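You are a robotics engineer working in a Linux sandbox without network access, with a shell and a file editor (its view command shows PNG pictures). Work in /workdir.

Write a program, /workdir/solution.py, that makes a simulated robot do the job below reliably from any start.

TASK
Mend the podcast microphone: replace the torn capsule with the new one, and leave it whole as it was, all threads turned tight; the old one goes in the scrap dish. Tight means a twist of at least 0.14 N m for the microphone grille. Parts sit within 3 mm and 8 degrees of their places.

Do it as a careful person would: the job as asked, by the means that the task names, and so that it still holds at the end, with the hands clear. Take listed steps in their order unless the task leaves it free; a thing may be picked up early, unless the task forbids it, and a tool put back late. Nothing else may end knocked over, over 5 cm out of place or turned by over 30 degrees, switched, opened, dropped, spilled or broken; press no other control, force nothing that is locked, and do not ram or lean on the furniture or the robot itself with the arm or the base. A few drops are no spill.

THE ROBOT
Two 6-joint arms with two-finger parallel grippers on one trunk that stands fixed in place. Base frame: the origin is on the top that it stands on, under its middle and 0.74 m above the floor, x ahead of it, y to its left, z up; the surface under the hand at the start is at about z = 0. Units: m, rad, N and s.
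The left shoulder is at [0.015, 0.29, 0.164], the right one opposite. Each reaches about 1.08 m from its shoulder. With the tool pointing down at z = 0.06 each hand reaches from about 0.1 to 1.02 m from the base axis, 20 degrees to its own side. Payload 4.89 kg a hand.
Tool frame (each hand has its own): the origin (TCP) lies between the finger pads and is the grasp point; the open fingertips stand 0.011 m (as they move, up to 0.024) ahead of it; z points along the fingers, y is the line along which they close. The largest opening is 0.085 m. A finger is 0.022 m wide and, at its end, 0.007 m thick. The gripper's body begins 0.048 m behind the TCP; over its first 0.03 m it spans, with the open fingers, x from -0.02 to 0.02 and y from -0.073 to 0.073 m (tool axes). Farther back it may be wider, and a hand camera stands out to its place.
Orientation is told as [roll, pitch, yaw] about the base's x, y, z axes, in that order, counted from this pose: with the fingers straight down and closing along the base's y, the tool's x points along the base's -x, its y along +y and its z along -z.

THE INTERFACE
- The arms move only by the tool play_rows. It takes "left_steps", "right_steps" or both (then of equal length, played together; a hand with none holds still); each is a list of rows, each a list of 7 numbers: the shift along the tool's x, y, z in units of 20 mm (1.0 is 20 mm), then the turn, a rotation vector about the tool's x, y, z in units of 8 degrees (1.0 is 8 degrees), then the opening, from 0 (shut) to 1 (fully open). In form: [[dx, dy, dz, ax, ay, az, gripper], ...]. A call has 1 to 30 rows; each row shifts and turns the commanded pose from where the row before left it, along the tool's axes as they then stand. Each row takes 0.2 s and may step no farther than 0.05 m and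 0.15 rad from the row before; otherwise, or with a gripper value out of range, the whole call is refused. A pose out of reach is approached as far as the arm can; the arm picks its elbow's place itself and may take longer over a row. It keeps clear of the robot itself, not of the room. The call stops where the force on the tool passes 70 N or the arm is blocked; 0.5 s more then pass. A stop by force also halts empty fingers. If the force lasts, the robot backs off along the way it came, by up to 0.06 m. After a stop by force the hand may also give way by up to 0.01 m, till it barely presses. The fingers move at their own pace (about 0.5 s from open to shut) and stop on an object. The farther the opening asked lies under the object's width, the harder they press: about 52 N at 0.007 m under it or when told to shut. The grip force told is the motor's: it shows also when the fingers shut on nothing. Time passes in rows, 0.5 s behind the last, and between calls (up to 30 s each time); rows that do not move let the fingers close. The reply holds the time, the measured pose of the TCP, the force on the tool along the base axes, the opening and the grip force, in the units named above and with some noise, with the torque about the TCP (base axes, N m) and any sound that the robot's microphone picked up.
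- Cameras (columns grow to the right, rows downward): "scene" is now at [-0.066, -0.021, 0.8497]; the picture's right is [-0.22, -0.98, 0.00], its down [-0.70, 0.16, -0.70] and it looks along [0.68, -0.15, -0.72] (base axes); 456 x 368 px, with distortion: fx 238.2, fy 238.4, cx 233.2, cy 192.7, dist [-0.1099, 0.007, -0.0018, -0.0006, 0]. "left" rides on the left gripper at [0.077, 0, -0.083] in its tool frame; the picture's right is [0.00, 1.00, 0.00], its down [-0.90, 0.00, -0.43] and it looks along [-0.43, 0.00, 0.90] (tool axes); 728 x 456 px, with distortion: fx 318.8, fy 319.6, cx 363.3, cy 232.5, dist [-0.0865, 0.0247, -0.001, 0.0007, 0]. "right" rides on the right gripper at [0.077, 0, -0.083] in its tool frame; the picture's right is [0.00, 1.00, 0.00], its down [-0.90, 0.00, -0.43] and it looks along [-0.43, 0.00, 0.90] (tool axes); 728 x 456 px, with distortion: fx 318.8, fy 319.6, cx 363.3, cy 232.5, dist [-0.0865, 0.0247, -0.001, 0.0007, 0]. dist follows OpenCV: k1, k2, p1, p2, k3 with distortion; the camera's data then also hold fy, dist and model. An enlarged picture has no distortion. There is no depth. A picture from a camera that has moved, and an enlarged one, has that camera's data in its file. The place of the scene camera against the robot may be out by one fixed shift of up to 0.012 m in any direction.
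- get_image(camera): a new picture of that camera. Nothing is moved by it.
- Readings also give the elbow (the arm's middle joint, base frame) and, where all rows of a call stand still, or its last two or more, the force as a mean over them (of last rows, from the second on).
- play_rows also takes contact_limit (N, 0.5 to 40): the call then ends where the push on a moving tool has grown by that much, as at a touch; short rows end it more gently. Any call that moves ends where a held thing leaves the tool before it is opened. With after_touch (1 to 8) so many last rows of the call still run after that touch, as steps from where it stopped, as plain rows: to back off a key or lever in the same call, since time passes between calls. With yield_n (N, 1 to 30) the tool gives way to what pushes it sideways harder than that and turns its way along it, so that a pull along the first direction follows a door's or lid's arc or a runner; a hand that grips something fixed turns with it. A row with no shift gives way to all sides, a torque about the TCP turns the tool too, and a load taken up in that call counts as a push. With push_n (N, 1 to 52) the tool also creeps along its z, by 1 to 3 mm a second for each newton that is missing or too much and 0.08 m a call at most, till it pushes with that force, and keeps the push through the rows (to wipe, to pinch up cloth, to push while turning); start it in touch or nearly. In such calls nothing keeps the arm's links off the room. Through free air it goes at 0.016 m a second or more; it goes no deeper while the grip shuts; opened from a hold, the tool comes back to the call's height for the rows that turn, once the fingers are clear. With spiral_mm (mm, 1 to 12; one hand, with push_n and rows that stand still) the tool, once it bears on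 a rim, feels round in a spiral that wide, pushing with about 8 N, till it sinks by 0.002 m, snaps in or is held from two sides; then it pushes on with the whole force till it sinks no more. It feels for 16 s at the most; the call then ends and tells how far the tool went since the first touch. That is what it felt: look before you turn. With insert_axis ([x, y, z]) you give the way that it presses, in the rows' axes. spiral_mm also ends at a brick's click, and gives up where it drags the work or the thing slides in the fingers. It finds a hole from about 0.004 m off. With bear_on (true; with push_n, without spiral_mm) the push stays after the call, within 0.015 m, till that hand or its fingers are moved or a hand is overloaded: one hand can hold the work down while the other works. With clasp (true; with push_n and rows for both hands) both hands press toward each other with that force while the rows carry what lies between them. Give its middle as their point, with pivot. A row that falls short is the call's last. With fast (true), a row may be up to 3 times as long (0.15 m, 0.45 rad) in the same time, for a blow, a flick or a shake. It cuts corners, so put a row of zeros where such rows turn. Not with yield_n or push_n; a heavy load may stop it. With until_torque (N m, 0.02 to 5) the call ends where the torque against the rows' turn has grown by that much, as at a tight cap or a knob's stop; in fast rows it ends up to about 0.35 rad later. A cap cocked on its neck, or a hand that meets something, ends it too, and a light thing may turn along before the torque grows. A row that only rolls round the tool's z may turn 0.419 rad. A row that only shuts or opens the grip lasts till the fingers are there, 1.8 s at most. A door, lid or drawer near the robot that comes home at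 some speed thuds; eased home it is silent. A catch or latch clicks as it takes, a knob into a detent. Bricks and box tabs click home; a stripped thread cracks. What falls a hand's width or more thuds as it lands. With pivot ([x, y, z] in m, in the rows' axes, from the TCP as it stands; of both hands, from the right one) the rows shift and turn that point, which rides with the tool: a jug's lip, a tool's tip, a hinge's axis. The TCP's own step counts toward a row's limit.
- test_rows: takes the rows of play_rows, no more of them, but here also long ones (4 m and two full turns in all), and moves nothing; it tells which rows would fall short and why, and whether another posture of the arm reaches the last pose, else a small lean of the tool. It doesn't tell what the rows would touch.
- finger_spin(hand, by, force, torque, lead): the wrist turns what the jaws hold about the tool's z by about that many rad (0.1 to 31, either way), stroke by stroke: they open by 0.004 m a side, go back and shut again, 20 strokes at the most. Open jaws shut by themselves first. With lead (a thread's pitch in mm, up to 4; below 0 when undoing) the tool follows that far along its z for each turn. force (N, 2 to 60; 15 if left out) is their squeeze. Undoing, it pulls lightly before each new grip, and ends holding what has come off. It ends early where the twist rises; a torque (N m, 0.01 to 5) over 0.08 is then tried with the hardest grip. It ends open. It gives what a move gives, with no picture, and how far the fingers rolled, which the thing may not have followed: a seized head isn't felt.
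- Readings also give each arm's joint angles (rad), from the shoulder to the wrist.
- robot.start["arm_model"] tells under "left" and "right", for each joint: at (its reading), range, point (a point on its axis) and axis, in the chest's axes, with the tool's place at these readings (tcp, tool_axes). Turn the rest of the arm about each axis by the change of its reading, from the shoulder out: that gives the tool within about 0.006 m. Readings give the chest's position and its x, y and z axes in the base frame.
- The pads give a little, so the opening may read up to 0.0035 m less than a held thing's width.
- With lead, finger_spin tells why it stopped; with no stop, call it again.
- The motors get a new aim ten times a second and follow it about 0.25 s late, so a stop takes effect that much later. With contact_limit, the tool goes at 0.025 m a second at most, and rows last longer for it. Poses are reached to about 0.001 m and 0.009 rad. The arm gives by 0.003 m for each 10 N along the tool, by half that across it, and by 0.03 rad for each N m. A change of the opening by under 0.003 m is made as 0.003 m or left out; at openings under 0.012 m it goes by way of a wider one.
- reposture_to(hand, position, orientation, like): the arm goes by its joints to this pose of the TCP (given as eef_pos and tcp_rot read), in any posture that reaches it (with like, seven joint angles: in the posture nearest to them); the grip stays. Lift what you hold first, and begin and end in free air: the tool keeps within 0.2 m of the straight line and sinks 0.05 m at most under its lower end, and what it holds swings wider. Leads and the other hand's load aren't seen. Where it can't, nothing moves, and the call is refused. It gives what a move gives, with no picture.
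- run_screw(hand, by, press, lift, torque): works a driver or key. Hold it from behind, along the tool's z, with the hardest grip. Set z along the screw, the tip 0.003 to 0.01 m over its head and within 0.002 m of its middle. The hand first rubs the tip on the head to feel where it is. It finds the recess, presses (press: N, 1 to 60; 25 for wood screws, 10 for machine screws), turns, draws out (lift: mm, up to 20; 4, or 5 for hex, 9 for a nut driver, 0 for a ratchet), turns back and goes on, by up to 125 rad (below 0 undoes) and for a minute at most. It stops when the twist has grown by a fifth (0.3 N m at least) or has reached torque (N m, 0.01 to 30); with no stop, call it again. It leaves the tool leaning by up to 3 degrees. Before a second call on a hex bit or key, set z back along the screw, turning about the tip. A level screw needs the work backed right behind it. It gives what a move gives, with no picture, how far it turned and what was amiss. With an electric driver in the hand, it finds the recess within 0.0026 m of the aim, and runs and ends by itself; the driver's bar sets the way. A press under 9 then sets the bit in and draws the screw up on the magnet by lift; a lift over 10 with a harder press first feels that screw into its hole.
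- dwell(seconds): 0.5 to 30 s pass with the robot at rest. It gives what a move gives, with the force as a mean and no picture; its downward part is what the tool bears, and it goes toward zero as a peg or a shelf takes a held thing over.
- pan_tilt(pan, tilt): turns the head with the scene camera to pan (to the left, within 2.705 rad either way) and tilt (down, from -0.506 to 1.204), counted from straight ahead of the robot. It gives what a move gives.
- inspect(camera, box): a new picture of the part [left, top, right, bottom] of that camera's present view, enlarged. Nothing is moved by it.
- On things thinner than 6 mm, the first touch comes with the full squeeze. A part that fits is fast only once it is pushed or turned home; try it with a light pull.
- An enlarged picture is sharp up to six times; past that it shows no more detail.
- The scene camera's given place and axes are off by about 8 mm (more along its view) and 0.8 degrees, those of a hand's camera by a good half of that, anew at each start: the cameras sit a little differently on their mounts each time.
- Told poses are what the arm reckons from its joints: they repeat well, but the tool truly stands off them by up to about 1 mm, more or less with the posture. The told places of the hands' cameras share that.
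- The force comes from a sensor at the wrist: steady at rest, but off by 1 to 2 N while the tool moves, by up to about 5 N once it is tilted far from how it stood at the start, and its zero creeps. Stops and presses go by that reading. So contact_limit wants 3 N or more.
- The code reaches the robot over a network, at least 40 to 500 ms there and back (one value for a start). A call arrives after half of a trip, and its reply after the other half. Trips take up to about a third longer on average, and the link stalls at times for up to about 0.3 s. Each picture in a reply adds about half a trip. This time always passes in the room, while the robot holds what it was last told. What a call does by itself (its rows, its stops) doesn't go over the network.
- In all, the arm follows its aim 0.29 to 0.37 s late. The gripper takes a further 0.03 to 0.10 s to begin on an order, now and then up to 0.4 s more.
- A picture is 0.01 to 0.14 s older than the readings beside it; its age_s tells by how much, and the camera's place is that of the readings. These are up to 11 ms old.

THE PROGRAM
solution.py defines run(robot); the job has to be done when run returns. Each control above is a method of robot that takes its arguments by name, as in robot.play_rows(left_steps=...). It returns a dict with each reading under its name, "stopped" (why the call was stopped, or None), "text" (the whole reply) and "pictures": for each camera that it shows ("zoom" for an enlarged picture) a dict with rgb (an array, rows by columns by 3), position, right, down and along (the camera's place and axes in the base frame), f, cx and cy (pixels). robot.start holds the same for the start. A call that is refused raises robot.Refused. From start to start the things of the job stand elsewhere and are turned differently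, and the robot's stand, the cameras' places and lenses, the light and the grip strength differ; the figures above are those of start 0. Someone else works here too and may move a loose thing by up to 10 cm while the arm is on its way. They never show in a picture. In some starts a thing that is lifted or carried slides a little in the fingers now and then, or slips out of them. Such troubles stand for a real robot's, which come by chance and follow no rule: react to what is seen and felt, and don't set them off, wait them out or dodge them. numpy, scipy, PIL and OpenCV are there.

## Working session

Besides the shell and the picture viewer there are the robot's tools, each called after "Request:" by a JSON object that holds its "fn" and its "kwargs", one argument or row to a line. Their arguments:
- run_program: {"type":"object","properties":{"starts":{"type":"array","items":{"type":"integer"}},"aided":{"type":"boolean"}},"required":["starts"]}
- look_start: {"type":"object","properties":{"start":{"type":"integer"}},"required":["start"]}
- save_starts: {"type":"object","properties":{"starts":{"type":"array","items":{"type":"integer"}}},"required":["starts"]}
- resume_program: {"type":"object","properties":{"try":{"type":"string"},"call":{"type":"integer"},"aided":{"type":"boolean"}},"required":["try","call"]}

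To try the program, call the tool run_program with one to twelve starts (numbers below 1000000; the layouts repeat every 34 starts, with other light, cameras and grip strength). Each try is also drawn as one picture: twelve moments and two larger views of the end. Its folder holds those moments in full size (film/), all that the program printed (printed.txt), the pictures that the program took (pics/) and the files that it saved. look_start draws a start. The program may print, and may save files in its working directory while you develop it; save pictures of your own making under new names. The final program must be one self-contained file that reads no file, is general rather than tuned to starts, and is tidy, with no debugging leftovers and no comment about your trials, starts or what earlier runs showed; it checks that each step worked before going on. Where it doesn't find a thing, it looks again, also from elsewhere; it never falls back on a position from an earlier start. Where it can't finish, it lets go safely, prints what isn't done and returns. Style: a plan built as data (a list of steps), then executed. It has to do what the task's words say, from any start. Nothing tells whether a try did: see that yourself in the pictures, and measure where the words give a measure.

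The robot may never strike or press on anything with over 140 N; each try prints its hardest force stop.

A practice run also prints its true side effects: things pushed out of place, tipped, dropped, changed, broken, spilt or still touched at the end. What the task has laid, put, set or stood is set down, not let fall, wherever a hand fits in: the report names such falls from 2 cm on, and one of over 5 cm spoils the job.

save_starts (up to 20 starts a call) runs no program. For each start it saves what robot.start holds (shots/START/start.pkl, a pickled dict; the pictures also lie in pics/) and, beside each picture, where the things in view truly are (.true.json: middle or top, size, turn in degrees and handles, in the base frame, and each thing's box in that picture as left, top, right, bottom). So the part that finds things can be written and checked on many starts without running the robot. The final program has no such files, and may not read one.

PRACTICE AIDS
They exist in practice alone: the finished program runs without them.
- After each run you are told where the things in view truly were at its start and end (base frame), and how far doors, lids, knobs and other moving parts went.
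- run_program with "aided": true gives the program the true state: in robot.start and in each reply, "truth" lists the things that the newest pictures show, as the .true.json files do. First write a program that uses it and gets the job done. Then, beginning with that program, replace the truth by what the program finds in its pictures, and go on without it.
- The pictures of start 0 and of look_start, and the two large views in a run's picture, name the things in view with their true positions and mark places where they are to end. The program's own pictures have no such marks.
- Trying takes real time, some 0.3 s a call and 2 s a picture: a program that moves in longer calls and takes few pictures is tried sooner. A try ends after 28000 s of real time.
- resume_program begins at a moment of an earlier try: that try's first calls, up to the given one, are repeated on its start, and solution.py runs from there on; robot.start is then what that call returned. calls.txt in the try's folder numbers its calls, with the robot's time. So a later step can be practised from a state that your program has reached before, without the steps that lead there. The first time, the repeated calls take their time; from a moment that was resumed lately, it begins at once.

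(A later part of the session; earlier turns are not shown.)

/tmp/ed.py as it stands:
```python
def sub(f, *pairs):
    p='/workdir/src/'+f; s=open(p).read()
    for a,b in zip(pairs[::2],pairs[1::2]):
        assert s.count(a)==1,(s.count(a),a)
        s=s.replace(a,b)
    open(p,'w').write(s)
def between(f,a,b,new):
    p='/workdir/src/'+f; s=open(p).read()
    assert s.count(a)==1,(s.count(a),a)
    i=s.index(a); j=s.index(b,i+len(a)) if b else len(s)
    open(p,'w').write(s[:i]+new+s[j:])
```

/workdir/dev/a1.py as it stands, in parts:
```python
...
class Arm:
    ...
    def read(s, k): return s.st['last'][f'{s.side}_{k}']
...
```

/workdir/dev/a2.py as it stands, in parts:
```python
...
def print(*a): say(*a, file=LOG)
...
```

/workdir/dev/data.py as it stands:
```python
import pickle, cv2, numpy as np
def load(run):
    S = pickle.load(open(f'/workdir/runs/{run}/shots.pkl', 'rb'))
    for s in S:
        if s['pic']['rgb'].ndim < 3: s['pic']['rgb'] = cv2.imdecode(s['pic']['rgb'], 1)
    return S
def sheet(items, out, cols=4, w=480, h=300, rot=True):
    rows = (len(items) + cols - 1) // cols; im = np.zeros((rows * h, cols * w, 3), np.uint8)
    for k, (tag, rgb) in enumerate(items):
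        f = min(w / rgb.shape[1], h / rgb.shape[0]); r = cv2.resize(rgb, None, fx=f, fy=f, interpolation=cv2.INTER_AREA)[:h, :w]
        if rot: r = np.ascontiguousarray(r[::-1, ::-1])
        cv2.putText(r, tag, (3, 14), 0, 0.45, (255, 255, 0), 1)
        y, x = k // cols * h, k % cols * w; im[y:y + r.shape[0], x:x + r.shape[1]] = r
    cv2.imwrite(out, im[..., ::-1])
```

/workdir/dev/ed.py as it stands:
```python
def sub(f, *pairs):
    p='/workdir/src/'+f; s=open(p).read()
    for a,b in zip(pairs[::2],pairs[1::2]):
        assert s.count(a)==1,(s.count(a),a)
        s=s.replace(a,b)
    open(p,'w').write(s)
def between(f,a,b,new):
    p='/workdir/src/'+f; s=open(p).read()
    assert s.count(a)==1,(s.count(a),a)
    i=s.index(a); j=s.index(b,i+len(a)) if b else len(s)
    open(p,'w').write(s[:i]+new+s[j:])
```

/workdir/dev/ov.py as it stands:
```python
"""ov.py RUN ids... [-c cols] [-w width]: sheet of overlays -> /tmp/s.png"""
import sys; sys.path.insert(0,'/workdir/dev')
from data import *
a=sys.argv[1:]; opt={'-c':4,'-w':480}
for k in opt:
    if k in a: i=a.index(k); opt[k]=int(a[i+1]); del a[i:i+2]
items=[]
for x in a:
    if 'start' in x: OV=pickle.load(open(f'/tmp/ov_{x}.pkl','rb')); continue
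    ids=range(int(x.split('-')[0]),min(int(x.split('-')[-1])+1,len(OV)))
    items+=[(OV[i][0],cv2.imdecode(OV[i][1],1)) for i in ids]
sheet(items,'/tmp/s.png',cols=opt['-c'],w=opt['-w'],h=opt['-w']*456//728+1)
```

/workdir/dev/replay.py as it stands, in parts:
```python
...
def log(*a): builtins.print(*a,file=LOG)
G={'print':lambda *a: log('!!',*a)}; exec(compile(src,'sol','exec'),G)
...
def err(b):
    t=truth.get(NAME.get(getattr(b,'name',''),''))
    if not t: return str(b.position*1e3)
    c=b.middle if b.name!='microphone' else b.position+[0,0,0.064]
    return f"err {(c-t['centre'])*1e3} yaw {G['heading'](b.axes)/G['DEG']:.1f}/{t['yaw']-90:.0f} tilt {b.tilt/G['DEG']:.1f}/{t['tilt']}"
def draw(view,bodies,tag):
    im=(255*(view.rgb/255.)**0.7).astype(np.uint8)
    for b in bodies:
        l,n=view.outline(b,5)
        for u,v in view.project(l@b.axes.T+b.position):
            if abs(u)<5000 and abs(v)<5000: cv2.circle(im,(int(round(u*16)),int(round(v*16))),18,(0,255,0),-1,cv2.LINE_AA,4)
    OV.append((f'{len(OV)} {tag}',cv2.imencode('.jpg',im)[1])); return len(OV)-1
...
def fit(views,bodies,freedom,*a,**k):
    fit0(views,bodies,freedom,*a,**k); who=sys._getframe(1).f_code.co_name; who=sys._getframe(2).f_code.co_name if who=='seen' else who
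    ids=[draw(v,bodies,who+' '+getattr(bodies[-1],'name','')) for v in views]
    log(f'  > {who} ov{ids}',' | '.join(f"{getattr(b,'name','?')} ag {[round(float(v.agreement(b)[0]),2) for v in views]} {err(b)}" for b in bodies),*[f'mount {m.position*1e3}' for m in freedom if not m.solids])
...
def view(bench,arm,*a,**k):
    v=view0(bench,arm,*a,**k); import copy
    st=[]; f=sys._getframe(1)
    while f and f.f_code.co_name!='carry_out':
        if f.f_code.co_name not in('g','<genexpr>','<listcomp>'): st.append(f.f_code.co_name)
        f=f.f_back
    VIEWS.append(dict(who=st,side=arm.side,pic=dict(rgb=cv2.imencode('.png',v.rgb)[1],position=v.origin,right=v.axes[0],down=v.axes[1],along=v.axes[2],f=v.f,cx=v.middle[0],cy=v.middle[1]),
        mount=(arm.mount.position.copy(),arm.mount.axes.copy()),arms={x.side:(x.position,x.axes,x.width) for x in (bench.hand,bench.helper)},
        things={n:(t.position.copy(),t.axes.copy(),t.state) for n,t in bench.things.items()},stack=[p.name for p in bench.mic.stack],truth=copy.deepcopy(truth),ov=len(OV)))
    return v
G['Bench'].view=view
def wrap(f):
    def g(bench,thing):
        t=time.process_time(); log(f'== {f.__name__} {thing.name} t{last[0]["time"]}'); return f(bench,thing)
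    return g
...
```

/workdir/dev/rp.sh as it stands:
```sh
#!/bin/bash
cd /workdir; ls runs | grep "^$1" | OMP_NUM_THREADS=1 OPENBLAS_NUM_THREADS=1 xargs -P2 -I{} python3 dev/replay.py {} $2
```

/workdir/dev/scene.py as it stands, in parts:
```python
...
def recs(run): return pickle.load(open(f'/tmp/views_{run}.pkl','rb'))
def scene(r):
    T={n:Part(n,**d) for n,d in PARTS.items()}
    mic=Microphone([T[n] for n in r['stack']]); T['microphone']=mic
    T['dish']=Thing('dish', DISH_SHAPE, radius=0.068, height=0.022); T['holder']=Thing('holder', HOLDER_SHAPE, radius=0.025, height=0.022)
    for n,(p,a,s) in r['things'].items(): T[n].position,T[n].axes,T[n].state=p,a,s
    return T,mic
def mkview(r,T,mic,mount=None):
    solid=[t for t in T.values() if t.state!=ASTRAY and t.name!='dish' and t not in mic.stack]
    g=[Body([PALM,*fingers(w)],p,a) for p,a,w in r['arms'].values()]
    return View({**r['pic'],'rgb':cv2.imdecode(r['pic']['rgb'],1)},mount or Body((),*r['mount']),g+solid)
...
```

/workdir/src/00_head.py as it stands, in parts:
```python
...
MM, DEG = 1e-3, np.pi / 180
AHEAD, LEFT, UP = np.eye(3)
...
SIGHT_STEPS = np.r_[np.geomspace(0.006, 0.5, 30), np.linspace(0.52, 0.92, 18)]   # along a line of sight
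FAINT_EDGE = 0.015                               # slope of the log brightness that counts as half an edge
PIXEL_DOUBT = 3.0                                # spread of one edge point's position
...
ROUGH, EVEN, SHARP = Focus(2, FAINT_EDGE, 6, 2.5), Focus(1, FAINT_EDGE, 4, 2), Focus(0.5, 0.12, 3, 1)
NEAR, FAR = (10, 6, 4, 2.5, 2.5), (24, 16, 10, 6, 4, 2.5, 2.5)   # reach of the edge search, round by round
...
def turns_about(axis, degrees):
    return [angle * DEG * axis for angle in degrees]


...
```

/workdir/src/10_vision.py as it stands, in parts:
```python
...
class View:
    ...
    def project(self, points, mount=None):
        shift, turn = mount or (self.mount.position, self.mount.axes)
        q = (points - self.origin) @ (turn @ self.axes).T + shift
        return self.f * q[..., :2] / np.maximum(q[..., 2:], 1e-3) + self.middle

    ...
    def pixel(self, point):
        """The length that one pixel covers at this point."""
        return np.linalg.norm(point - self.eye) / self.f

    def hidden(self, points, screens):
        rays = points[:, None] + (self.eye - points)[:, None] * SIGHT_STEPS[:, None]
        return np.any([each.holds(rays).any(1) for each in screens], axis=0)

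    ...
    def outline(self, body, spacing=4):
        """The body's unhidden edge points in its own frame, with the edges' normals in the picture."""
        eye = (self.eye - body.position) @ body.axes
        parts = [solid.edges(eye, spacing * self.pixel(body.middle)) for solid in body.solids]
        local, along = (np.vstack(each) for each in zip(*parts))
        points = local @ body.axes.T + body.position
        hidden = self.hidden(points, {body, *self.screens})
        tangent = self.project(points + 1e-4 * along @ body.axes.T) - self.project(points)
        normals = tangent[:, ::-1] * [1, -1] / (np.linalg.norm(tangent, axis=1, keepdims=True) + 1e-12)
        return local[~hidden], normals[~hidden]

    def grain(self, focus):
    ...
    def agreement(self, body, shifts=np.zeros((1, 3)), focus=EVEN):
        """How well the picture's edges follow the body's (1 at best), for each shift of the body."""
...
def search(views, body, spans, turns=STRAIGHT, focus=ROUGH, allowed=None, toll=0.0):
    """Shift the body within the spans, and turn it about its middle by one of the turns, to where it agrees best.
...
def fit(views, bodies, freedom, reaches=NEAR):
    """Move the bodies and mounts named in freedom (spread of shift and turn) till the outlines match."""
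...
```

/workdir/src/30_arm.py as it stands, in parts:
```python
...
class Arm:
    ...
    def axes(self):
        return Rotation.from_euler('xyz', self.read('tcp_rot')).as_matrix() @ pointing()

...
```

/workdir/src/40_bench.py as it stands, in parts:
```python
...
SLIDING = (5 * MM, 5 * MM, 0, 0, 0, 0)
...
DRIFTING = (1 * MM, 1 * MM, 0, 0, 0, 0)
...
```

```bash
cd /workdir; time dev/rp.sh 024; for s in 12; do echo "#### $s"; awk '/== pick_up new/{f=1} /== pick_up pop/{f=0} f' /tmp/log_024_start$s.txt | grep -v '^   \.' | cut -c1-150 | head -60; done
```

```text
#### 12
== pick_up new capsule t271.4
  > confirm ov[33] new capsule ag [0.67] err [ 1.7  0.4 -0.5] yaw -2.6/0 tilt 0.0/0
  > bearing ov[34] ? ag [0.85] [621.3 235.8  10.0]
== plug_in new capsule t300.3
  > confirm ov[35] microphone ag [0.92] err [1.2 0.9 0.0] yaw 1.0/1 tilt 0.0/0
  > bearing ov[36] ? ag [0.78] [592.5  35.9  10.0]
  > measure ov[37] microphone ag [0.88] err [1.3 0.8 0.0] yaw 1.0/1 tilt 0.0/0
  > measure ov[38] microphone ag [0.74] err [1.3 0.8 0.0] yaw 1.0/1 tilt 0.0/0 mount [ 2.0  1.7 -6.5]
  > measure ov[39] new capsule ag [0.68] err [1.6 0.8 0.2] yaw 1.0/2 tilt 0.1/1
  > measure ov[40] microphone ag [0.86] err [1.6 1.0 0.0] yaw 1.0/1 tilt 0.0/0
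  > measure ov[41] microphone ag [0.74] err [1.6 1.0 0.0] yaw 1.0/1 tilt 0.0/0 mount [ 1.6  1.7 -6.5]
  > measure ov[42] new capsule ag [0.62] err [2.5 1.1 0.8] yaw 1.1/2 tilt 0.2/3
!! Setback in the step "plug in the new capsule": the new capsule has not snapped in.
== seek new capsule t343.0
  > measure ov[43] microphone ag [0.89] err [0.6 0.1 0.0] yaw 1.0/2 tilt 0.0/0
  > measure ov[44] microphone ag [0.66] err [0.6 0.1 0.0] yaw 1.0/2 tilt 0.0/0 mount [ 2.4  1.7 -6.5]
  > measure ov[45] new capsule ag [0.58] err [ 0.5  0.2 -0.2] yaw 1.0/1 tilt 0.7/0
== unplug new capsule t346.3
== plug_in new capsule t377.7
  > confirm ov[46] microphone ag [0.93] err [0.7 0.3 0.0] yaw 1.0/1 tilt 0.0/0
  > bearing ov[47] ? ag [0.8] [592.8  37.3  10.0]
  > measure ov[48] microphone ag [0.92] err [0.7 0.4 0.0] yaw 1.1/1 tilt 0.0/0
  > measure ov[49] microphone ag [0.74] err [0.7 0.4 0.0] yaw 1.1/1 tilt 0.0/0 mount [ 2.3  1.6 -6.5]
  > measure ov[50] new capsule ag [0.6] err [ 1.4  0.6 -0.2] yaw 1.3/1 tilt 1.3/2
  > measure ov[51] microphone ag [0.92] err [0.6 0.3 0.0] yaw 1.1/1 tilt 0.0/0
  > measure ov[52] microphone ag [0.76] err [0.6 0.3 0.0] yaw 1.1/1 tilt 0.0/0 mount [ 2.4  1.6 -6.5]
  > measure ov[53] new capsule ag [0.6] err [0.7 0.6 0.5] yaw 1.3/1 tilt 0.3/1
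!! Setback in the step "plug in the new capsule": the new capsule does not show as it should in the fingers.
== plug_in new capsule t393.1
  > confirm ov[54] microphone ag [0.94] err [0.6 0.2 0.0] yaw 1.4/1 tilt 0.0/0
  > bearing ov[55] ? ag [0.8] [592.9  37.1  10.0]
  > measure ov[56] microphone ag [0.92] err [0.5 0.4 0.0] yaw 1.1/1 tilt 0.0/0
  > measure ov[57] microphone ag [0.74] err [0.5 0.4 0.0] yaw 1.1/1 tilt 0.0/0 mount [ 2.6  1.6 -6.5]
  > measure ov[58] new capsule ag [0.58] err [ 1.6  0.9 -0.9] yaw 1.0/1 tilt 0.1/2
  > measure ov[59] microphone ag [0.9] err [0.7 0.1 0.0] yaw 1.1/1 tilt 0.0/0
  > measure ov[60] microphone ag [0.77] err [0.7 0.1 0.0] yaw 1.1/1 tilt 0.0/0 mount [ 2.4  1.5 -6.5]
  > measure ov[61] new capsule ag [0.49] err [ 2.0 -0.1 -0.6] yaw 1.0/1 tilt 0.2/5
  > measure ov[62] microphone ag [0.9] err [0.6 0.4 0.0] yaw 1.1/1 tilt 0.0/0
  > measure ov[63] microphone ag [0.68] err [0.6 0.4 0.0] yaw 1.1/1 tilt 0.0/0 mount [ 2.4  1.5 -6.5]
  > measure ov[64] new capsule ag [0.59] err [0.3 0.6 0.4] yaw 1.1/1 tilt 0.9/0
!! Setback in the step "plug in the new capsule": the new capsule sits 2.8 mm from its place.
== seek new capsule t431.2
  > measure ov[65] microphone ag [0.9] err [0.5 0.6 0.0] yaw 1.1/1 tilt 0.0/0
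  > measure ov[66] microphone ag [0.66] err [0.5 0.6 0.0] yaw 1.1/1 tilt 0.0/0 mount [ 2.4  1.6 -6.5]
  > measure ov[67] new capsule ag [0.57] err [0.2 0.8 0.3] yaw 1.1/1 tilt 0.7/0
== unplug new capsule t433.7
== plug_in new capsule t464.6
  > confirm ov[68] microphone ag [0.94] err [0.4 0.4 0.0] yaw 0.9/1 tilt 0.0/0
  > bearing ov[69] ? ag [0.81] [594.5  38.6  10.0]
  > measure ov[70] microphone ag [0.93] err [0.2 0.6 0.0] yaw 1.0/1 tilt 0.0/0
  > measure ov[71] microphone ag [0.75] err [0.2 0.6 0.0] yaw 1.0/1 tilt 0.0/0 mount [ 2.6  1.7 -6.5]
  > measure ov[72] new capsule ag [0.62] err [ 1.8  0.6 -0.5] yaw 1.3/1 tilt 0.3/1
  > measure ov[73] microphone ag [0.92] err [0.4 0.6 0.0] yaw 1.0/1 tilt 0.0/0
  > measure ov[74] microphone ag [0.77] err [0.4 0.6 0.0] yaw 1.0/1 tilt 0.0/0 mount [ 2.4  1.7 -6.5]
  > measure ov[75] new capsule ag [0.6] err [1.3 0.8 0.6] yaw 0.8/1 tilt 0.5/1
  > measure ov[76] microphone ag [0.91] err [0.3 0.8 0.0] yaw 1.0/1 tilt 0.0/0
  > measure ov[77] microphone ag [0.69] err [0.3 0.8 0.0] yaw 1.0/1 tilt 0.0/0 mount [ 2.6  1.7 -6.5]
  > measure ov[78] new capsule ag [0.6] err [0.1 0.9 0.2] yaw 1.0/1 tilt 1.0/0
!! Setback in the step "plug in the new capsule": the new capsule sits 2.4 mm from its place.
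== seek new capsule t503.2
real	6m18.033s
user	11m44.112s
sys	0m6.654s
```

```bash
cd /workdir; python3 - <<'E'
s=open('dev/replay.py').read()
s=s.replace("    ids=[draw(v,bodies","    if who=='measure': return\n    ids=[draw(v,bodies")
s=s.replace("def wrap(f):","""measure0=G['Bench'].measure; LAST=[]
def measure(bench,part,*a,**k):
    r=measure0(bench,part,*a,**k); vs=LAST[-2:]
    log(f'  > measure ov{[draw(v,[bench.mic,part],part.name) for v in vs]} mic {err(bench.mic)[4:22]} | {part.name} {r:.2f} {[round(float(v.agreement(part)[0]),2) for v in vs]} {err(part)}'); return r
G['Bench'].measure=measure
def wrap(f):""").replace("    return v\nG['Bench'].view","    LAST[:]=LAST[-1:]+[v]; return v\nG['Bench'].view")
open('dev/replay.py','w').write(s)
E
cp /tmp/fake.py dev/fake.py
(OMP_NUM_THREADS=1 python3 dev/replay.py 024_start12 & OMP_NUM_THREADS=1 python3 dev/replay.py 024_start18; wait); for s in 12 18; do echo "#### $s"; awk '/== pick_up new/{f=1} /== pick_up pop/{f=0} f' /tmp/log_024_start$s.txt | grep '> measure\|!!' | cut -c1-150 | head -20; done
```

```text
#### 12
  > measure ov[34, 35] mic [1.3 0.8 0.0] yaw  | new capsule 0.55 [0.65, 0.46] err [ 1.8  0.8 -0.1] yaw 1.0/2 tilt 2.9/1
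  > measure ov[36, 37] mic [1.6 1.0 0.0] yaw  | new capsule 0.51 [0.63, 0.4] err [2.2 1.1 0.7] yaw 1.1/2 tilt 0.2/3
!! Setback in the step "plug in the new capsule": the new capsule has not snapped in.
  > measure ov[38, 39] mic [0.6 0.1 0.0] yaw  | new capsule 0.49 [0.61, 0.37] err [0.7 0.2 1.7] yaw 1.0/1 tilt 0.7/0
  > measure ov[42, 43] mic [0.7 0.4 0.0] yaw  | new capsule 0.51 [0.58, 0.45] err [1.0 0.6 0.3] yaw 1.3/1 tilt 1.3/2
  > measure ov[44, 45] mic [0.6 0.3 0.0] yaw  | new capsule 0.35 [0.26, 0.44] err [1.4 0.6 2.4] yaw 1.3/1 tilt 3.3/1
!! Setback in the step "plug in the new capsule": the new capsule does not show as it should in the fingers.
  > measure ov[48, 49] mic [0.5 0.4 0.0] yaw  | new capsule 0.43 [0.47, 0.38] err [ 2.5  0.9 -0.2] yaw 1.0/1 tilt 2.9/2
  > measure ov[50, 51] mic [0.7 0.1 0.0] yaw  | new capsule 0.45 [0.5, 0.41] err [ 1.7 -0.1  0.1] yaw 1.0/1 tilt 2.8/5
  > measure ov[52, 53] mic [0.6 0.4 0.0] yaw  | new capsule 0.44 [0.48, 0.39] err [0.7 0.6 2.3] yaw 1.1/1 tilt 0.9/0
!! Setback in the step "plug in the new capsule": the new capsule sits 2.8 mm from its place.
  > measure ov[54, 55] mic [0.5 0.6 0.0] yaw  | new capsule 0.50 [0.59, 0.4] err [0.5 0.8 2.2] yaw 1.1/1 tilt 0.7/0
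  > measure ov[58, 59] mic [0.2 0.6 0.0] yaw  | new capsule 0.53 [0.59, 0.47] err [ 1.3  0.6 -0.5] yaw 1.3/1 tilt 0.3/1
  > measure ov[60, 61] mic [0.4 0.6 0.0] yaw  | new capsule 0.52 [0.57, 0.46] err [1.1 0.8 1.9] yaw 0.8/1 tilt 0.5/1
  > measure ov[62, 63] mic [0.3 0.8 0.0] yaw  | new capsule 0.48 [0.56, 0.39] err [0.2 0.9 1.8] yaw 1.0/1 tilt 1.0/0
!! Setback in the step "plug in the new capsule": the new capsule sits 2.4 mm from its place.
  > measure ov[64, 65] mic [0.5 0.7 0.0] yaw  | new capsule 0.49 [0.56, 0.41] err [0.5 0.9 2.2] yaw 1.0/1 tilt 0.4/0
  > measure ov[68, 69] mic [0.7 0.3 0.0] yaw  | new capsule 0.48 [0.6, 0.36] err [0.4 0.2 0.5] yaw 1.3/1 tilt 0.6/1
  > measure ov[70, 71] mic [0.9 0.2 0.0] yaw  | new capsule 0.39 [0.33, 0.46] err [0.7 0.7 2.3] yaw 1.3/1 tilt 0.2/1
  > measure ov[72, 73] mic [1.0 0.5 0.0] yaw  | new capsule 0.46 [0.5, 0.42] err [1.0 0.7 2.3] yaw 1.3/1 tilt 1.0/0
#### 18
  > measure ov[34, 35] mic [ 0.3 -0.1  0.0] y | new capsule 0.51 [0.45, 0.56] err [0.1 0.3 0.6] yaw 0.1/0 tilt 5.0/9
  > measure ov[36, 37] mic [ 0.3 -0.3  0.0] y | new capsule 0.46 [0.57, 0.35] err [-0.1  0.4  0.8] yaw -0.5/-1 tilt 1.7/6
  > measure ov[38, 39] mic [0.3 0.1 0.0] yaw  | new capsule 0.55 [0.58, 0.52] err [-0.1  0.4  0.1] yaw 0.3/0 tilt 0.6/5
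  > measure ov[40, 41] mic [-0.0  0.2  0.0] y | new capsule 0.47 [0.53, 0.42] err [-0.2 -0.1  2.4] yaw -0.0/-1 tilt 0.5/0
!! Setback in the step "plug in the new capsule": the new capsule sits 2.9 mm from its place.
  > measure ov[42, 43] mic [-0.2  0.2  0.0] y | new capsule 0.48 [0.57, 0.39] err [-0.1 -0.1  2.1] yaw -0.0/-1 tilt 0.7/0
  > measure ov[46, 47] mic [ 0.1 -0.1  0.0] y | new capsule 0.48 [0.57, 0.38] err [0.1 0.0 0.1] yaw 0.7/1 tilt 3.8/3
  > measure ov[48, 49] mic [-0.0 -0.0  0.0] y | new capsule 0.57 [0.61, 0.52] err [0.3 0.0 0.2] yaw 0.8/1 tilt 0.3/1
  > measure ov[50, 51] mic [-0.2  0.0  0.0] y | new capsule 0.53 [0.59, 0.48] err [ 0.1 -0.3 -0.2] yaw 0.6/0 tilt 1.0/0
```

```bash
cd /workdir; python3 dev/ov.py 024_start12 45 53 024_start18 35 37 41 51 -c 3 -w 640; awk '/== pick_up new/{f=1} /== plug_in new/{f=0} f' /tmp/log_024_start18.txt | cut -c1-170; for s in 6 12; do awk '/== plug_in new/{f=1} /has not snapped/{f=0; exit} f' /tmp/log_024_start$s.txt | tail -14 | cut -c1-170; done
```

```text
== pick_up new capsule t277.9
   . #159 t288.4 l n9 [0.6383, 0.3348, 0.3603] [-0.003, -0.005, -1.573] F [0.0, -0.8, 0.2] Tz 0.03 w 0.0848 g 0.0  
   . #160 t289.9 r n3 [0.6102, -0.2563, 0.1881] [-0.005, 0.518, 2.006] F [-0.8, 0.1, 0.3] Tz 0.06 w 0.044 g 0.0  
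   . #161 t295.4 r n23 [0.5831, 0.1356, 0.1903] [0.01, -0.524, -0.011] F [-0.3, 0.1, -0.1] Tz -0.03 w 0.044 g 0.0  
   . #162 t296.7 r n2 [0.5835, 0.1355, 0.1883] [0.002, -0.522, -0.005] F [0.2, 0.4, -0.4] Tz -0.04 w 0.044 g 0.1  
   . #164 t298.9 r n4 [0.5829, 0.135, 0.1127] [0.002, -0.522, -0.005] F [0.1, 0.5, -0.1] Tz -0.06 w 0.044 g 0.1  
   . #165 t300.1 r n2 [0.5834, 0.1363, 0.113] [0.002, -0.522, -0.005] F [0.6, 0.2, 0.1] Tz -0.04 w 0.044 g 0.1  
  > confirm ov[30] new capsule ag [0.71] err [ 1.1 -0.1 -0.5] yaw -0.2/0 tilt 0.0/0
  > bearing ov[31] ? ag [0.85] [620.0 135.1  10.0]
   . #167 t305.6 r n13 [0.616, 0.1352, 0.0616] [-0.009, -0.525, -0.007] F [0.0, 0.3, 0.0] Tz -0.02 w 0.044 g 0.0  
   . #168 t306.9 r n1 [0.6159, 0.1352, 0.0617] [-0.009, -0.525, -0.007] F [-0.48, 0.05, 0.45] Tz 0.01 w 0.0288 g 38.4  
   . #169 t308.2 r n2 [0.6159, 0.135, 0.082] [-0.009, -0.525, -0.007] F [0.4, -0.2, -0.6] Tz -0.01 w 0.0288 g 37.6  
   . #185 t332.3 r n2 [0.5804, -0.1147, 0.1778] [-0.016, -0.578, 0.042] F [-0.28, 1.73, -0.66] Tz -0.11 w 0.0288 g 52.0  
   . #186 t333.6 r n2 [0.5804, -0.1147, 0.1778] [-0.016, -0.578, 0.042] F [-0.3, 2.0, -0.8] Tz -0.13 w 0.0288 g 51.7  
   . #187 t334.9 r n2 [0.5801, -0.1145, 0.1767] [-0.007, -0.579, 0.028] F [0.4, 2.4, -0.4] Tz -0.16 w 0.0288 g 51.5  
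   . #188 t336.3 r n4 [0.5796, -0.1148, 0.1727] [-0.007, -0.576, 0.03] F [-1.0, 1.5, -1.1] Tz -0.14 w 0.0288 g 50.9  row 4 (right hand): the force on the tool changed by 
   . #189 t337.6 r n3 [0.5795, -0.1148, 0.1731] [-0.007, -0.578, 0.028] F [-0.6, 1.7, -0.9] Tz -0.12 w 0.0288 g 51.7  row 3 (right hand): the force on the tool changed by
   . #190 t341.1 r n13 [0.5804, -0.1148, 0.1678] [-0.004, -0.587, 0.03] F [-0.05, 0.52, 10.08] Tz -0.13 w 0.0288 g 51.6  
   . #191 t342.6 r n3 [0.5803, -0.1148, 0.1675] [-0.003, -0.592, 0.03] F [-0.07, -0.01, 15.66] Tz -0.15 w 0.0288 g 51.6  
   . #192 t344.1 r n3 [0.5804, -0.1146, 0.1674] [-0.007, -0.592, 0.031] F [-0.39, -0.08, 20.03] Tz -0.15 w 0.0288 g 51.6  
   . #193 t345.6 r n3 [0.5809, -0.1147, 0.1661] [-0.007, -0.594, 0.031] F [-0.12, 1.07, 23.73] Tz -0.16 w 0.0288 g 51.8 snap 
   . #194 t346.7 r n1 [0.581, -0.1147, 0.1661] [-0.007, -0.588, 0.03] F [1.8, 3.5, 7.8] Tz -0.15 w 0.0288 g 51.0  
   . #195 t348.2 r n3 [0.581, -0.1147, 0.1661] [-0.007, -0.586, 0.03] F [2.05, 4.04, 5.96] Tz -0.2 w 0.0288 g 51.5  
   . #196 t349.7 r n3 [0.581, -0.1147, 0.1662] [-0.005, -0.585, 0.028] F [2.37, 4.27, 3.96] Tz -0.24 w 0.0288 g 51.5  
   . #197 t351.2 r n3 [0.5809, -0.1148, 0.1662] [-0.005, -0.585, 0.026] F [2.62, 4.45, 1.92] Tz -0.29 w 0.0288 g 51.3  
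   . #198 t352.7 r n3 [0.5809, -0.1148, 0.1662] [-0.005, -0.581, 0.026] F [2.95, 4.09, -1.8] Tz -0.29 w 0.0288 g 51.6  
   . #181 t318.8 r n2 [0.5859, 0.035, 0.1797] [0.0, -0.576, 0.023] F [-0.1, 3.0, -0.4] Tz -0.24 w 0.0288 g 50.2  
   . #182 t320.0 r n2 [0.5858, 0.035, 0.1797] [0.0, -0.576, 0.023] F [-0.06, 3.24, -0.16] Tz -0.27 w 0.0288 g 49.8  
   . #183 t321.3 r n2 [0.5858, 0.0349, 0.1787] [0.0, -0.576, 0.023] F [0.1, 3.1, -0.8] Tz -0.25 w 0.0288 g 49.7  
   . #184 t322.6 r n4 [0.5854, 0.0351, 0.1737] [0.0, -0.576, 0.021] F [-0.8, 3.2, -1.9] Tz -0.25 w 0.0288 g 49.8  row 3 (right hand): the force on the tool changed by as 
   . #185 t323.9 r n3 [0.5851, 0.0351, 0.1735] [0.0, -0.576, 0.022] F [0.5, 3.1, -1.6] Tz -0.24 w 0.0288 g 49.6  row 3 (right hand): the force on the tool changed by as m
   . #186 t327.3 r n13 [0.5861, 0.0355, 0.168] [0.002, -0.583, 0.014] F [0.7, 1.43, 9.27] Tz -0.24 w 0.0288 g 49.7  
   . #187 t328.8 r n3 [0.5862, 0.0353, 0.1679] [0.007, -0.585, 0.014] F [-0.99, 3.11, 14.41] Tz -0.27 w 0.0288 g 49.7  
   . #188 t330.2 r n3 [0.5861, 0.0355, 0.1677] [0.003, -0.59, 0.012] F [-0.36, 0.48, 20.16] Tz -0.25 w 0.0288 g 50.0  
   . #189 t331.7 r n3 [0.5865, 0.035, 0.1666] [0.007, -0.594, 0.011] F [0.44, 1.06, 24.57] Tz -0.24 w 0.0288 g 48.9 snap 
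   . #190 t332.7 r n1 [0.5866, 0.035, 0.1666] [0.007, -0.588, 0.013] F [1.1, 1.1, 9.2] Tz -0.28 w 0.0288 g 49.4  
   . #191 t334.1 r n3 [0.5866, 0.035, 0.1667] [0.005, -0.587, 0.011] F [1.13, 1.5, 5.35] Tz -0.33 w 0.0288 g 50.0  
   . #192 t335.6 r n3 [0.5866, 0.035, 0.1667] [0.004, -0.585, 0.009] F [1.19, 1.9, 3.3] Tz -0.39 w 0.0288 g 49.9  
   . #193 t337.0 r n3 [0.5866, 0.035, 0.1667] [0.003, -0.583, 0.009] F [2.28, 2.19, 2.06] Tz -0.42 w 0.0288 g 50.2  
   . #194 t338.5 r n3 [0.5866, 0.035, 0.1667] [0.002, -0.583, 0.009] F [2.74, 2.5, 0.28] Tz -0.47 w 0.0288 g 49.4  
```

View /tmp/s.png

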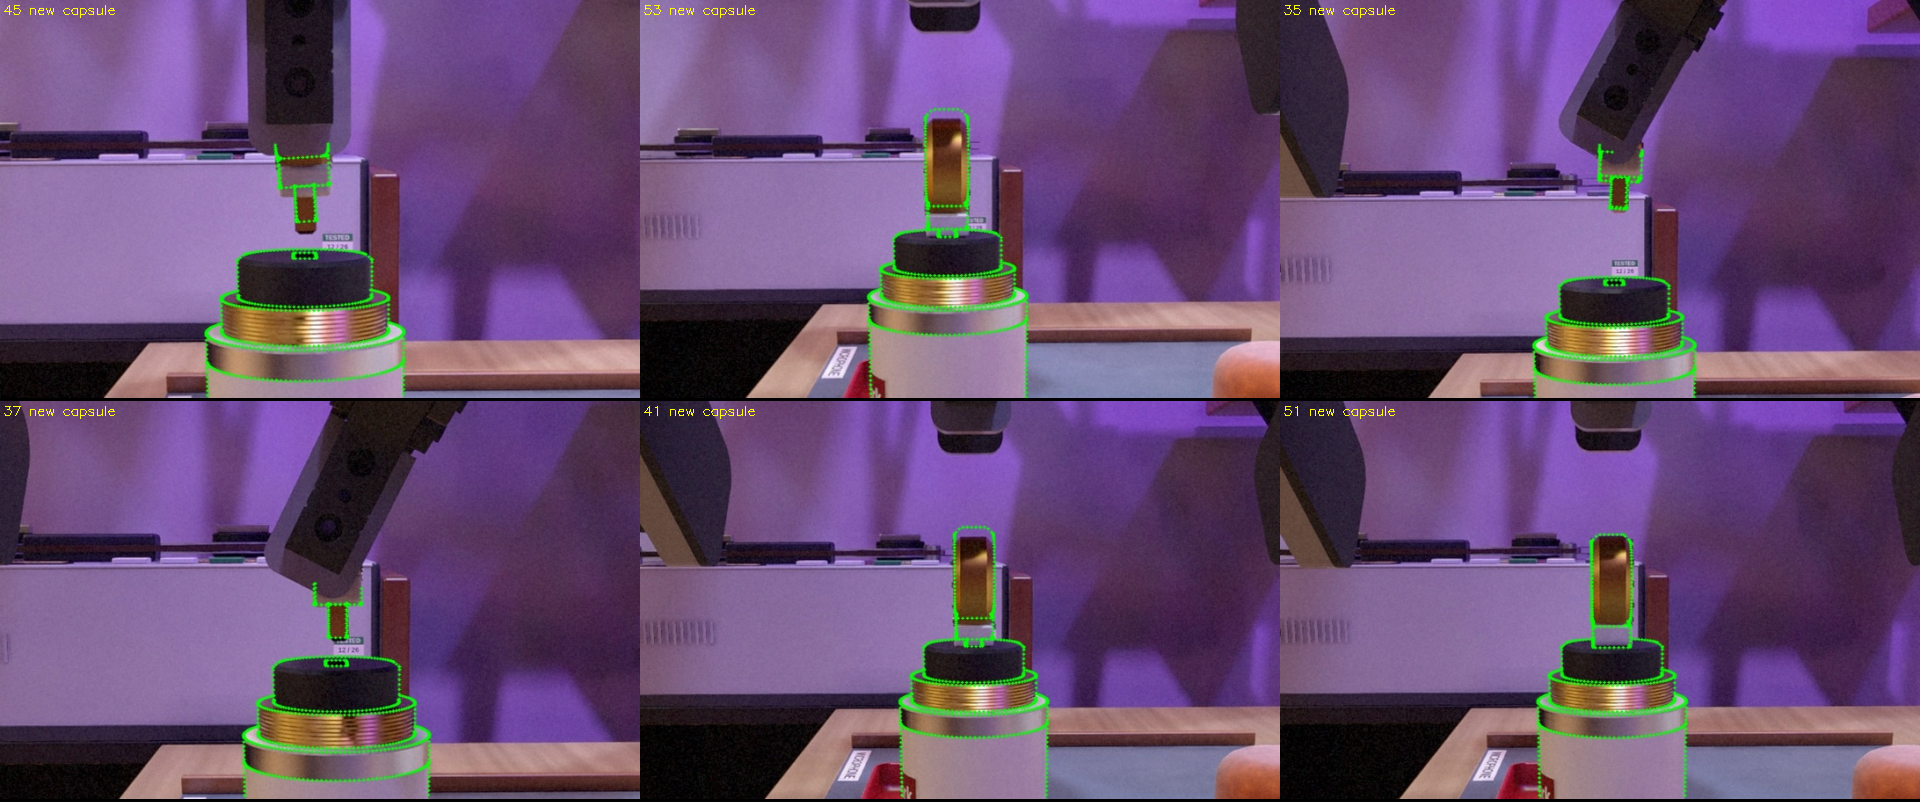

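```bash
cd /workdir; cat > /tmp/e5.py <<'E'
exec(open('/workdir/dev/ed.py').read())
sub('10_vision.py','''        hidden = self.hidden(points, {body, *self.screens})
        tangent = self.project(points + 1e-4 * along @ body.axes.T) - self.project(points)
        normals = tangent[:, ::-1] * [1, -1] / (np.linalg.norm(tangent, axis=1, keepdims=True) + 1e-12)
        return local[~hidden], normals[~hidden]
''','''        tangents = (self.project(points + 1e-4 * along @ body.axes.T) - self.project(points)) / 1e-4
        lengths = np.linalg.norm(tangents, axis=1)
        seen = (lengths * self.pixel(body.middle) > END_ON) & ~self.hidden(points, {body, *self.screens})
        return local[seen], tangents[seen, ::-1] * [1, -1] / lengths[seen, None]
''')
sub('00_head.py','FAINT_EDGE = 0.015','END_ON = 0.3                                     # an edge that looks shorter than this share of it is left out\nFAINT_EDGE = 0.015')
E
python3 /tmp/e5.py; cat > /tmp/t7.py <<'E'
exec(open('/workdir/dev/scene.py').read())
END_ON=float(sys.argv[1]); toll=float(sys.argv[2]); rows=[]
for run in sorted(glob.glob('/workdir/runs/024_*')):
    run=run.split('/')[-1]; R=recs(run)
    ids=[i for i,r in enumerate(R) if r['who'][:1]==['measure'] and r['side']=='right' and 'plug_in' in r['who']][:6]
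    for i in ids:
        T,mic=scene(R[i]); own,side=mkview(R[i],T,mic),mkview(R[i+1],T,mic); c=T['new capsule']
        t=R[i+1]['truth']['new capsule']; tm=R[i+1]['truth']['podcast microphone']; seat=R[i]['who'][1]=='off_seat'
        fit([own],[mic],{mic:SLIDING}); fit([side],[mic],{side.mount:DRIFTING})
        search([own,side],c,(0.006,0.002,0.015 if seat else 0.005))
        fit([own],[c],{c:(0,3*MM,3*MM,3*DEG,0,0)},NEAR[1:])
        search([side],c,(0.008,0,0.002),turns_about(LEFT,range(-24,25,3)),SHARP,toll=toll)
        e1=(c.middle-t['centre'])-(mic.position+[0,0,0.064]-tm['centre']); a=(own.agreement(c)[0],side.agreement(c)[0])
        fit([own],[c],{c:(0,3*MM,3*MM,0,0,0)},NEAR[1:])
        e2=(c.middle-t['centre'])-(mic.position+[0,0,0.064]-tm['centre'])
        rows.append([seat,*e1*1e3,e2[2]*1e3,c.tilt/DEG-t['tilt'],*a,own.agreement(c)[0]])
rows=np.array(rows); np.set_printoptions(precision=2)
print(sys.argv[1:],'x y z z2 tilt own side own2')
for s in (0,1):
    r=rows[rows[:,0]==s,1:]; print(s,len(r),'mean',r.mean(0),'\n   sd',r.std(0),'\n  min',r.min(0),'\n  max',r.max(0))
E
export OMP_NUM_THREADS=1; python3 /tmp/t7.py 0.0 0.4 > /tmp/a.txt & python3 /tmp/t7.py 0.3 0.4 > /tmp/b.txt; wait; cat /tmp/a.txt /tmp/b.txt
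```

```text
['0.0', '0.4'] x y z z2 tilt own side own2
0 36 mean [ 0.20  0.24  0.59  0.58 -0.21  0.59  0.44  0.61] 
   sd [0.58 0.32 1.31 1.34 2.31 0.12 0.06 0.11] 
  min [-0.83 -0.60 -0.32 -1.29 -4.45  0.21  0.25  0.21] 
  max [2.08 0.90 7.67 7.33 4.88 0.72 0.55 0.72]
1 10 mean [ 0.21  0.13  0.07 -0.56  1.21  0.59  0.45  0.59] 
   sd [0.24 0.22 0.34 0.38 0.21 0.02 0.04 0.02] 
  min [-0.14 -0.19 -0.38 -1.10  0.84  0.57  0.35  0.57] 
  max [0.53 0.43 0.94 0.00 1.55 0.64 0.49 0.63]
['0.3', '0.4'] x y z z2 tilt own side own2
0 36 mean [ 0.06  0.20  0.17  0.34 -0.77  0.62  0.59  0.64] 
   sd [0.40 0.35 0.42 0.51 1.42 0.08 0.06 0.06] 
  min [-0.79 -0.62 -0.62 -0.95 -5.27  0.35  0.46  0.47] 
  max [1.13 0.95 1.48 1.57 1.48 0.71 0.70 0.72]
1 10 mean [-0.04  0.05 -0.01 -0.15  1.22  0.58  0.64  0.58] 
   sd [0.20 0.22 0.24 0.35 0.21 0.02 0.02 0.02] 
  min [-0.43 -0.22 -0.58 -0.66  0.89  0.56  0.61  0.56] 
  max [0.28 0.42 0.29 0.55 1.64 0.62 0.68 0.61]
```

```bash
cd /workdir; awk '/== park foam/{f=1} /== unscrew/{f=0} f' /tmp/log_024_start15.txt | cut -c1-190; echo; awk '/== pick_up pop/{f=1} /== put_on/{f=0} f' /tmp/log_024_start3.txt | grep -v '^   \.' | cut -c1-170; echo; grep -c "left the tool\|held" /tmp/log_024_start*.txt | tr '\n' ' '; for f in /tmp/log_024_start*.txt; do awk -v F=$f '/^==/{s=$2" "$3} /the held/{print F,s,$2,$(NF-12),$0}' $f | sed -E 's/.*start([0-9]+).txt ([a-z_]+ [a-z]+).* (#[0-9]+).* (w [0-9.]+ g [0-9.]+).*/\1 \2 \3 \4/'; done
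```

```text
== park foam t86.7
   . #49 t91.9 r n12 [0.4465, -0.1202, 0.2488] [0.003, -0.005, 0.0] F [-1.4, 0.4, -0.4] Tz 0.02 w 0.0445 g 3.7  
   . #50 t93.2 r n2 [0.4456, -0.1191, 0.2498] [0.003, -0.005, 0.002] F [-1.4, 0.8, -0.3] Tz 0.0 w 0.0445 g 3.4  
   . #52 t96.0 r n7 [0.4467, -0.1195, 0.0786] [0.002, -0.011, 0.002] F [-0.9, 0.5, 0.1] Tz 0.02 w 0.0445 g 3.7  
   . #53 t97.4 r n2 [0.4458, -0.1193, 0.0787] [-0.007, -0.002, 0.001] F [-0.7, 0.4, -0.1] Tz 0.02 w 0.0445 g 3.4  
   . #54 t99.9 r n7 [0.446, -0.1194, 0.0484] [-0.007, -0.002, 0.001] F [-1.2, -0.1, 0.4] Tz 0.02 w 0.0445 g 3.7  row 7 (right hand): the force on the tool changed by as much as 
   . #55 t101.2 r n1 [0.446, -0.1194, 0.0486] [-0.007, -0.002, 0.001] F [-1.12, 0.06, 0.26] Tz 0.02 w 0.076 g 0.1  
   . #56 t102.7 r n3 [0.446, -0.1194, 0.119] [-0.005, -0.002, 0.002] F [-0.8, 0.5, -0.4] Tz 0.01 w 0.076 g 0.0  
  > confirm ov[12] foam ag [0.0] err [  6.7   1.1 -79.0] yaw -89.8/-101 tilt 0.4/0
!! Setback in the step "take off the foam": the foam does not stand where it was put.
   . #58 t104.5 r n1 [0.4461, -0.1193, 0.1188] [-0.007, -0.002, 0.001] F [-0.72, 0.35, -0.39] Tz 0.0 w 0.085 g 0.0  
   . #59 t107.1 r n8 [0.4456, -0.1197, 0.2605] [-0.007, -0.002, 0.001] F [-1.2, 0.2, -0.5] Tz -0.01 w 0.085 g 0.0  
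== seek foam t107.1
   . #60 t109.8 l n9 [0.6412, 0.3854, 0.3611] [-0.002, 0.002, -1.569] F [0.1, 0.1, -0.1] Tz -0.02 w 0.0846 g 0.1  
   . #61 t111.4 r n3 [0.4458, -0.1204, 0.3411] [-0.005, -0.004, 0.002] F [-0.1, -0.3, -0.8] Tz 0.01 w 0.085 g 0.0  
   . #62 t113.6 r n6 [0.5101, -0.0154, 0.3404] [0.002, -0.002, 0.002] F [-1.1, -0.1, 0.1] Tz 0.01 w 0.085 g 0.1  
   . #63 t114.9 r n2 [0.5113, -0.0147, 0.3406] [0.002, -0.002, 0.002] F [-1.0, 0.0, -0.6] Tz 0.01 w 0.085 g 0.1  
  > discover ov[13] foam ag [0.81] err [-0.8  0.7 -0.0] yaw 0.0/-101 tilt 0.0/0
  > discover ov[14] foam ag [0.62] err [-0.9  5.0 -2.0] yaw 104.5/-101 tilt 90.0/0

== pick_up pop screen t330.5
  > confirm ov[50] pop screen ag [0.88] err [ 0.5 -0.7 -0.0] yaw -0.0/1 tilt 0.1/0
  > confirm ov[51] grille ag [0.76] err [ 0.6 -0.7 -0.0] yaw 179.0/-21 tilt 0.2/0
  > confirm ov[52] foam ag [0.81] err [ 1.6 -1.2 -0.0] yaw -89.6/-86 tilt 0.1/0
  > confirm ov[53] dish ag [0.75] err [ 0.1  1.5 -0.0] yaw 0.1/0 tilt 0.0/0
  > confirm ov[54] pop screen ag [0.07] err [-64.4  30.7  -0.0] yaw -0.0/1 tilt 0.1/0
!! Setback in the step "put on the pop screen": the pop screen is not where it was.
== seek pop screen t345.4
  > discover ov[55] pop screen ag [0.81] err [0.5 1.0 0.0] yaw 0.0/1 tilt 0.0/0
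  > discover ov[56] pop screen ag [0.34] err [-126.2 -174.7   -6.0] yaw -0.1/1 tilt 90.0/0
== pick_up pop screen t349.8
  > confirm ov[57] pop screen ag [0.88] err [ 0.2 -0.8  0.0] yaw 0.0/1 tilt 0.0/0
  > confirm ov[58] grille ag [0.75] err [ 0.1 -1.7 -0.0] yaw 179.0/-21 tilt 0.2/0
  > confirm ov[59] foam ag [0.83] err [ 1.2 -1.3 -0.0] yaw -89.6/-86 tilt 0.1/0
  > confirm ov[60] microphone ag [0.88] err [-0.0  0.1  0.0] yaw 1.9/2 tilt 0.0/0
  > confirm ov[61] dish ag [0.74] err [ 1.5  3.1 -0.0] yaw 2.3/0 tilt 0.0/0
  > confirm ov[62] pop screen ag [0.92] err [ 0.3 -0.7  0.0] yaw -0.0/1 tilt 0.0/0

/tmp/log_024_start1.txt:3 /tmp/log_024_start12.txt:0 /tmp/log_024_start13.txt:0 /tmp/log_024_start15.txt:2 /tmp/log_024_start16.txt:1 /tmp/log_024_start18.txt:0 /tmp/log_024_start19.txt:1 /tmp/log_024_start2.txt:0 /tmp/log_024_start21.txt:0 /tmp/log_024_start22.txt:1 /tmp/log_024_start3.txt:2 /tmp/log_024_start6.txt:1 1 pull_off foam #40 w 0.0544 g 7.1
1 pull_off foam #42 w 0.0577 g 13.0
1 pull_off foam #45 w 0.0533 g 1.3
15 slide_on foam #336 w 0.0577 g 4.5
15 slide_on foam #337 w 0.0573 g 3.9
16 pick_up foam #309 w 0.0569 g 2.0
19 pull_off foam #44 w 0.0536 g 0.7
22 pull_off foam #40 w 0.0556 g 14.5
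3 pull_off foam #43 w 0.0538 g 38.2
3 pick_up foam #335 w 0.0576 g 0.1
6 slide_on foam #379 w 0.0584 g 10.0
```

```bash
cd /workdir; python3 dev/ov.py 024_start15 12 024_start16 12 024_start3 54 -c 3 -w 600; grep -n "#33[3-8] " /tmp/log_024_start3.txt | cut -c1-200; grep -h "^== park" -A12 /tmp/log_024_start*.txt | grep '> confirm' | awk '{print $4,$5,$6,$7}' | grep -v 'dish\|micro' | sort | awk '{k=$1; v=($2=="screen")?$4:$3; a[k]=a[k]" "v} END{for(k in a) print k,a[k]}' | tr -d '[]'
```

```text
378:   . #334 t525.3 r n13 [0.4462, -0.1228, 0.0413] [-0.003, 0.001, 0.005] F [0.1, 0.4, 1.1] Tz 0.02 w 0.0765 g 0.1  
379:   . #335 t527.2 r n1 [0.446, -0.1228, 0.0418] [-0.005, 0.001, 0.005] F [-0.23, 0.33, 1.29] Tz 0.02 w 0.0576 g 0.1  row 1 (right hand): the held thing left the tool; the commanded 
380:   . #336 t528.1 r n1 [0.446, -0.1229, 0.0419] [-0.005, 0.001, 0.005] F [-0.1, 0.47, 0.57] Tz 0.01 w 0.057 g 1.0  
381:   . #337 t529.3 r n2 [0.4461, -0.123, 0.062] [-0.003, 0.001, 0.005] F [0.2, -0.3, 0.4] Tz 0.0 w 0.0573 g 1.2  
383:   . #338 t531.4 r n7 [0.4463, -0.1229, 0.243] [-0.003, 0.0, 0.005] F [-0.5, 0.6, -0.3] Tz -0.01 w 0.057 g 0.1  
pop  0.83 0.86 0.86 0.87 0.87 0.87 0.89 0.9 0.9 0.9 0.9
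grille  0.75 0.77 0.78 0.78 0.81 0.81 0.81 0.81 0.81 0.82 0.82 0.82 0.82 0.83 0.83 0.8 0.8 0.8 0.8 0.8 0.8 0.8 0.8 0.8
foam  0.0 0.79 0.79 0.79 0.81 0.81 0.81 0.81 0.81 0.81 0.81 0.82 0.82 0.83 0.83 0.83 0.84 0.84 0.84 0.84 0.84 0.84 0.84 0.8 0.8 0.91 0.91 0.91 0.91 0.91 0.91 0.91 0.92 0.92 0.92 0.9
```

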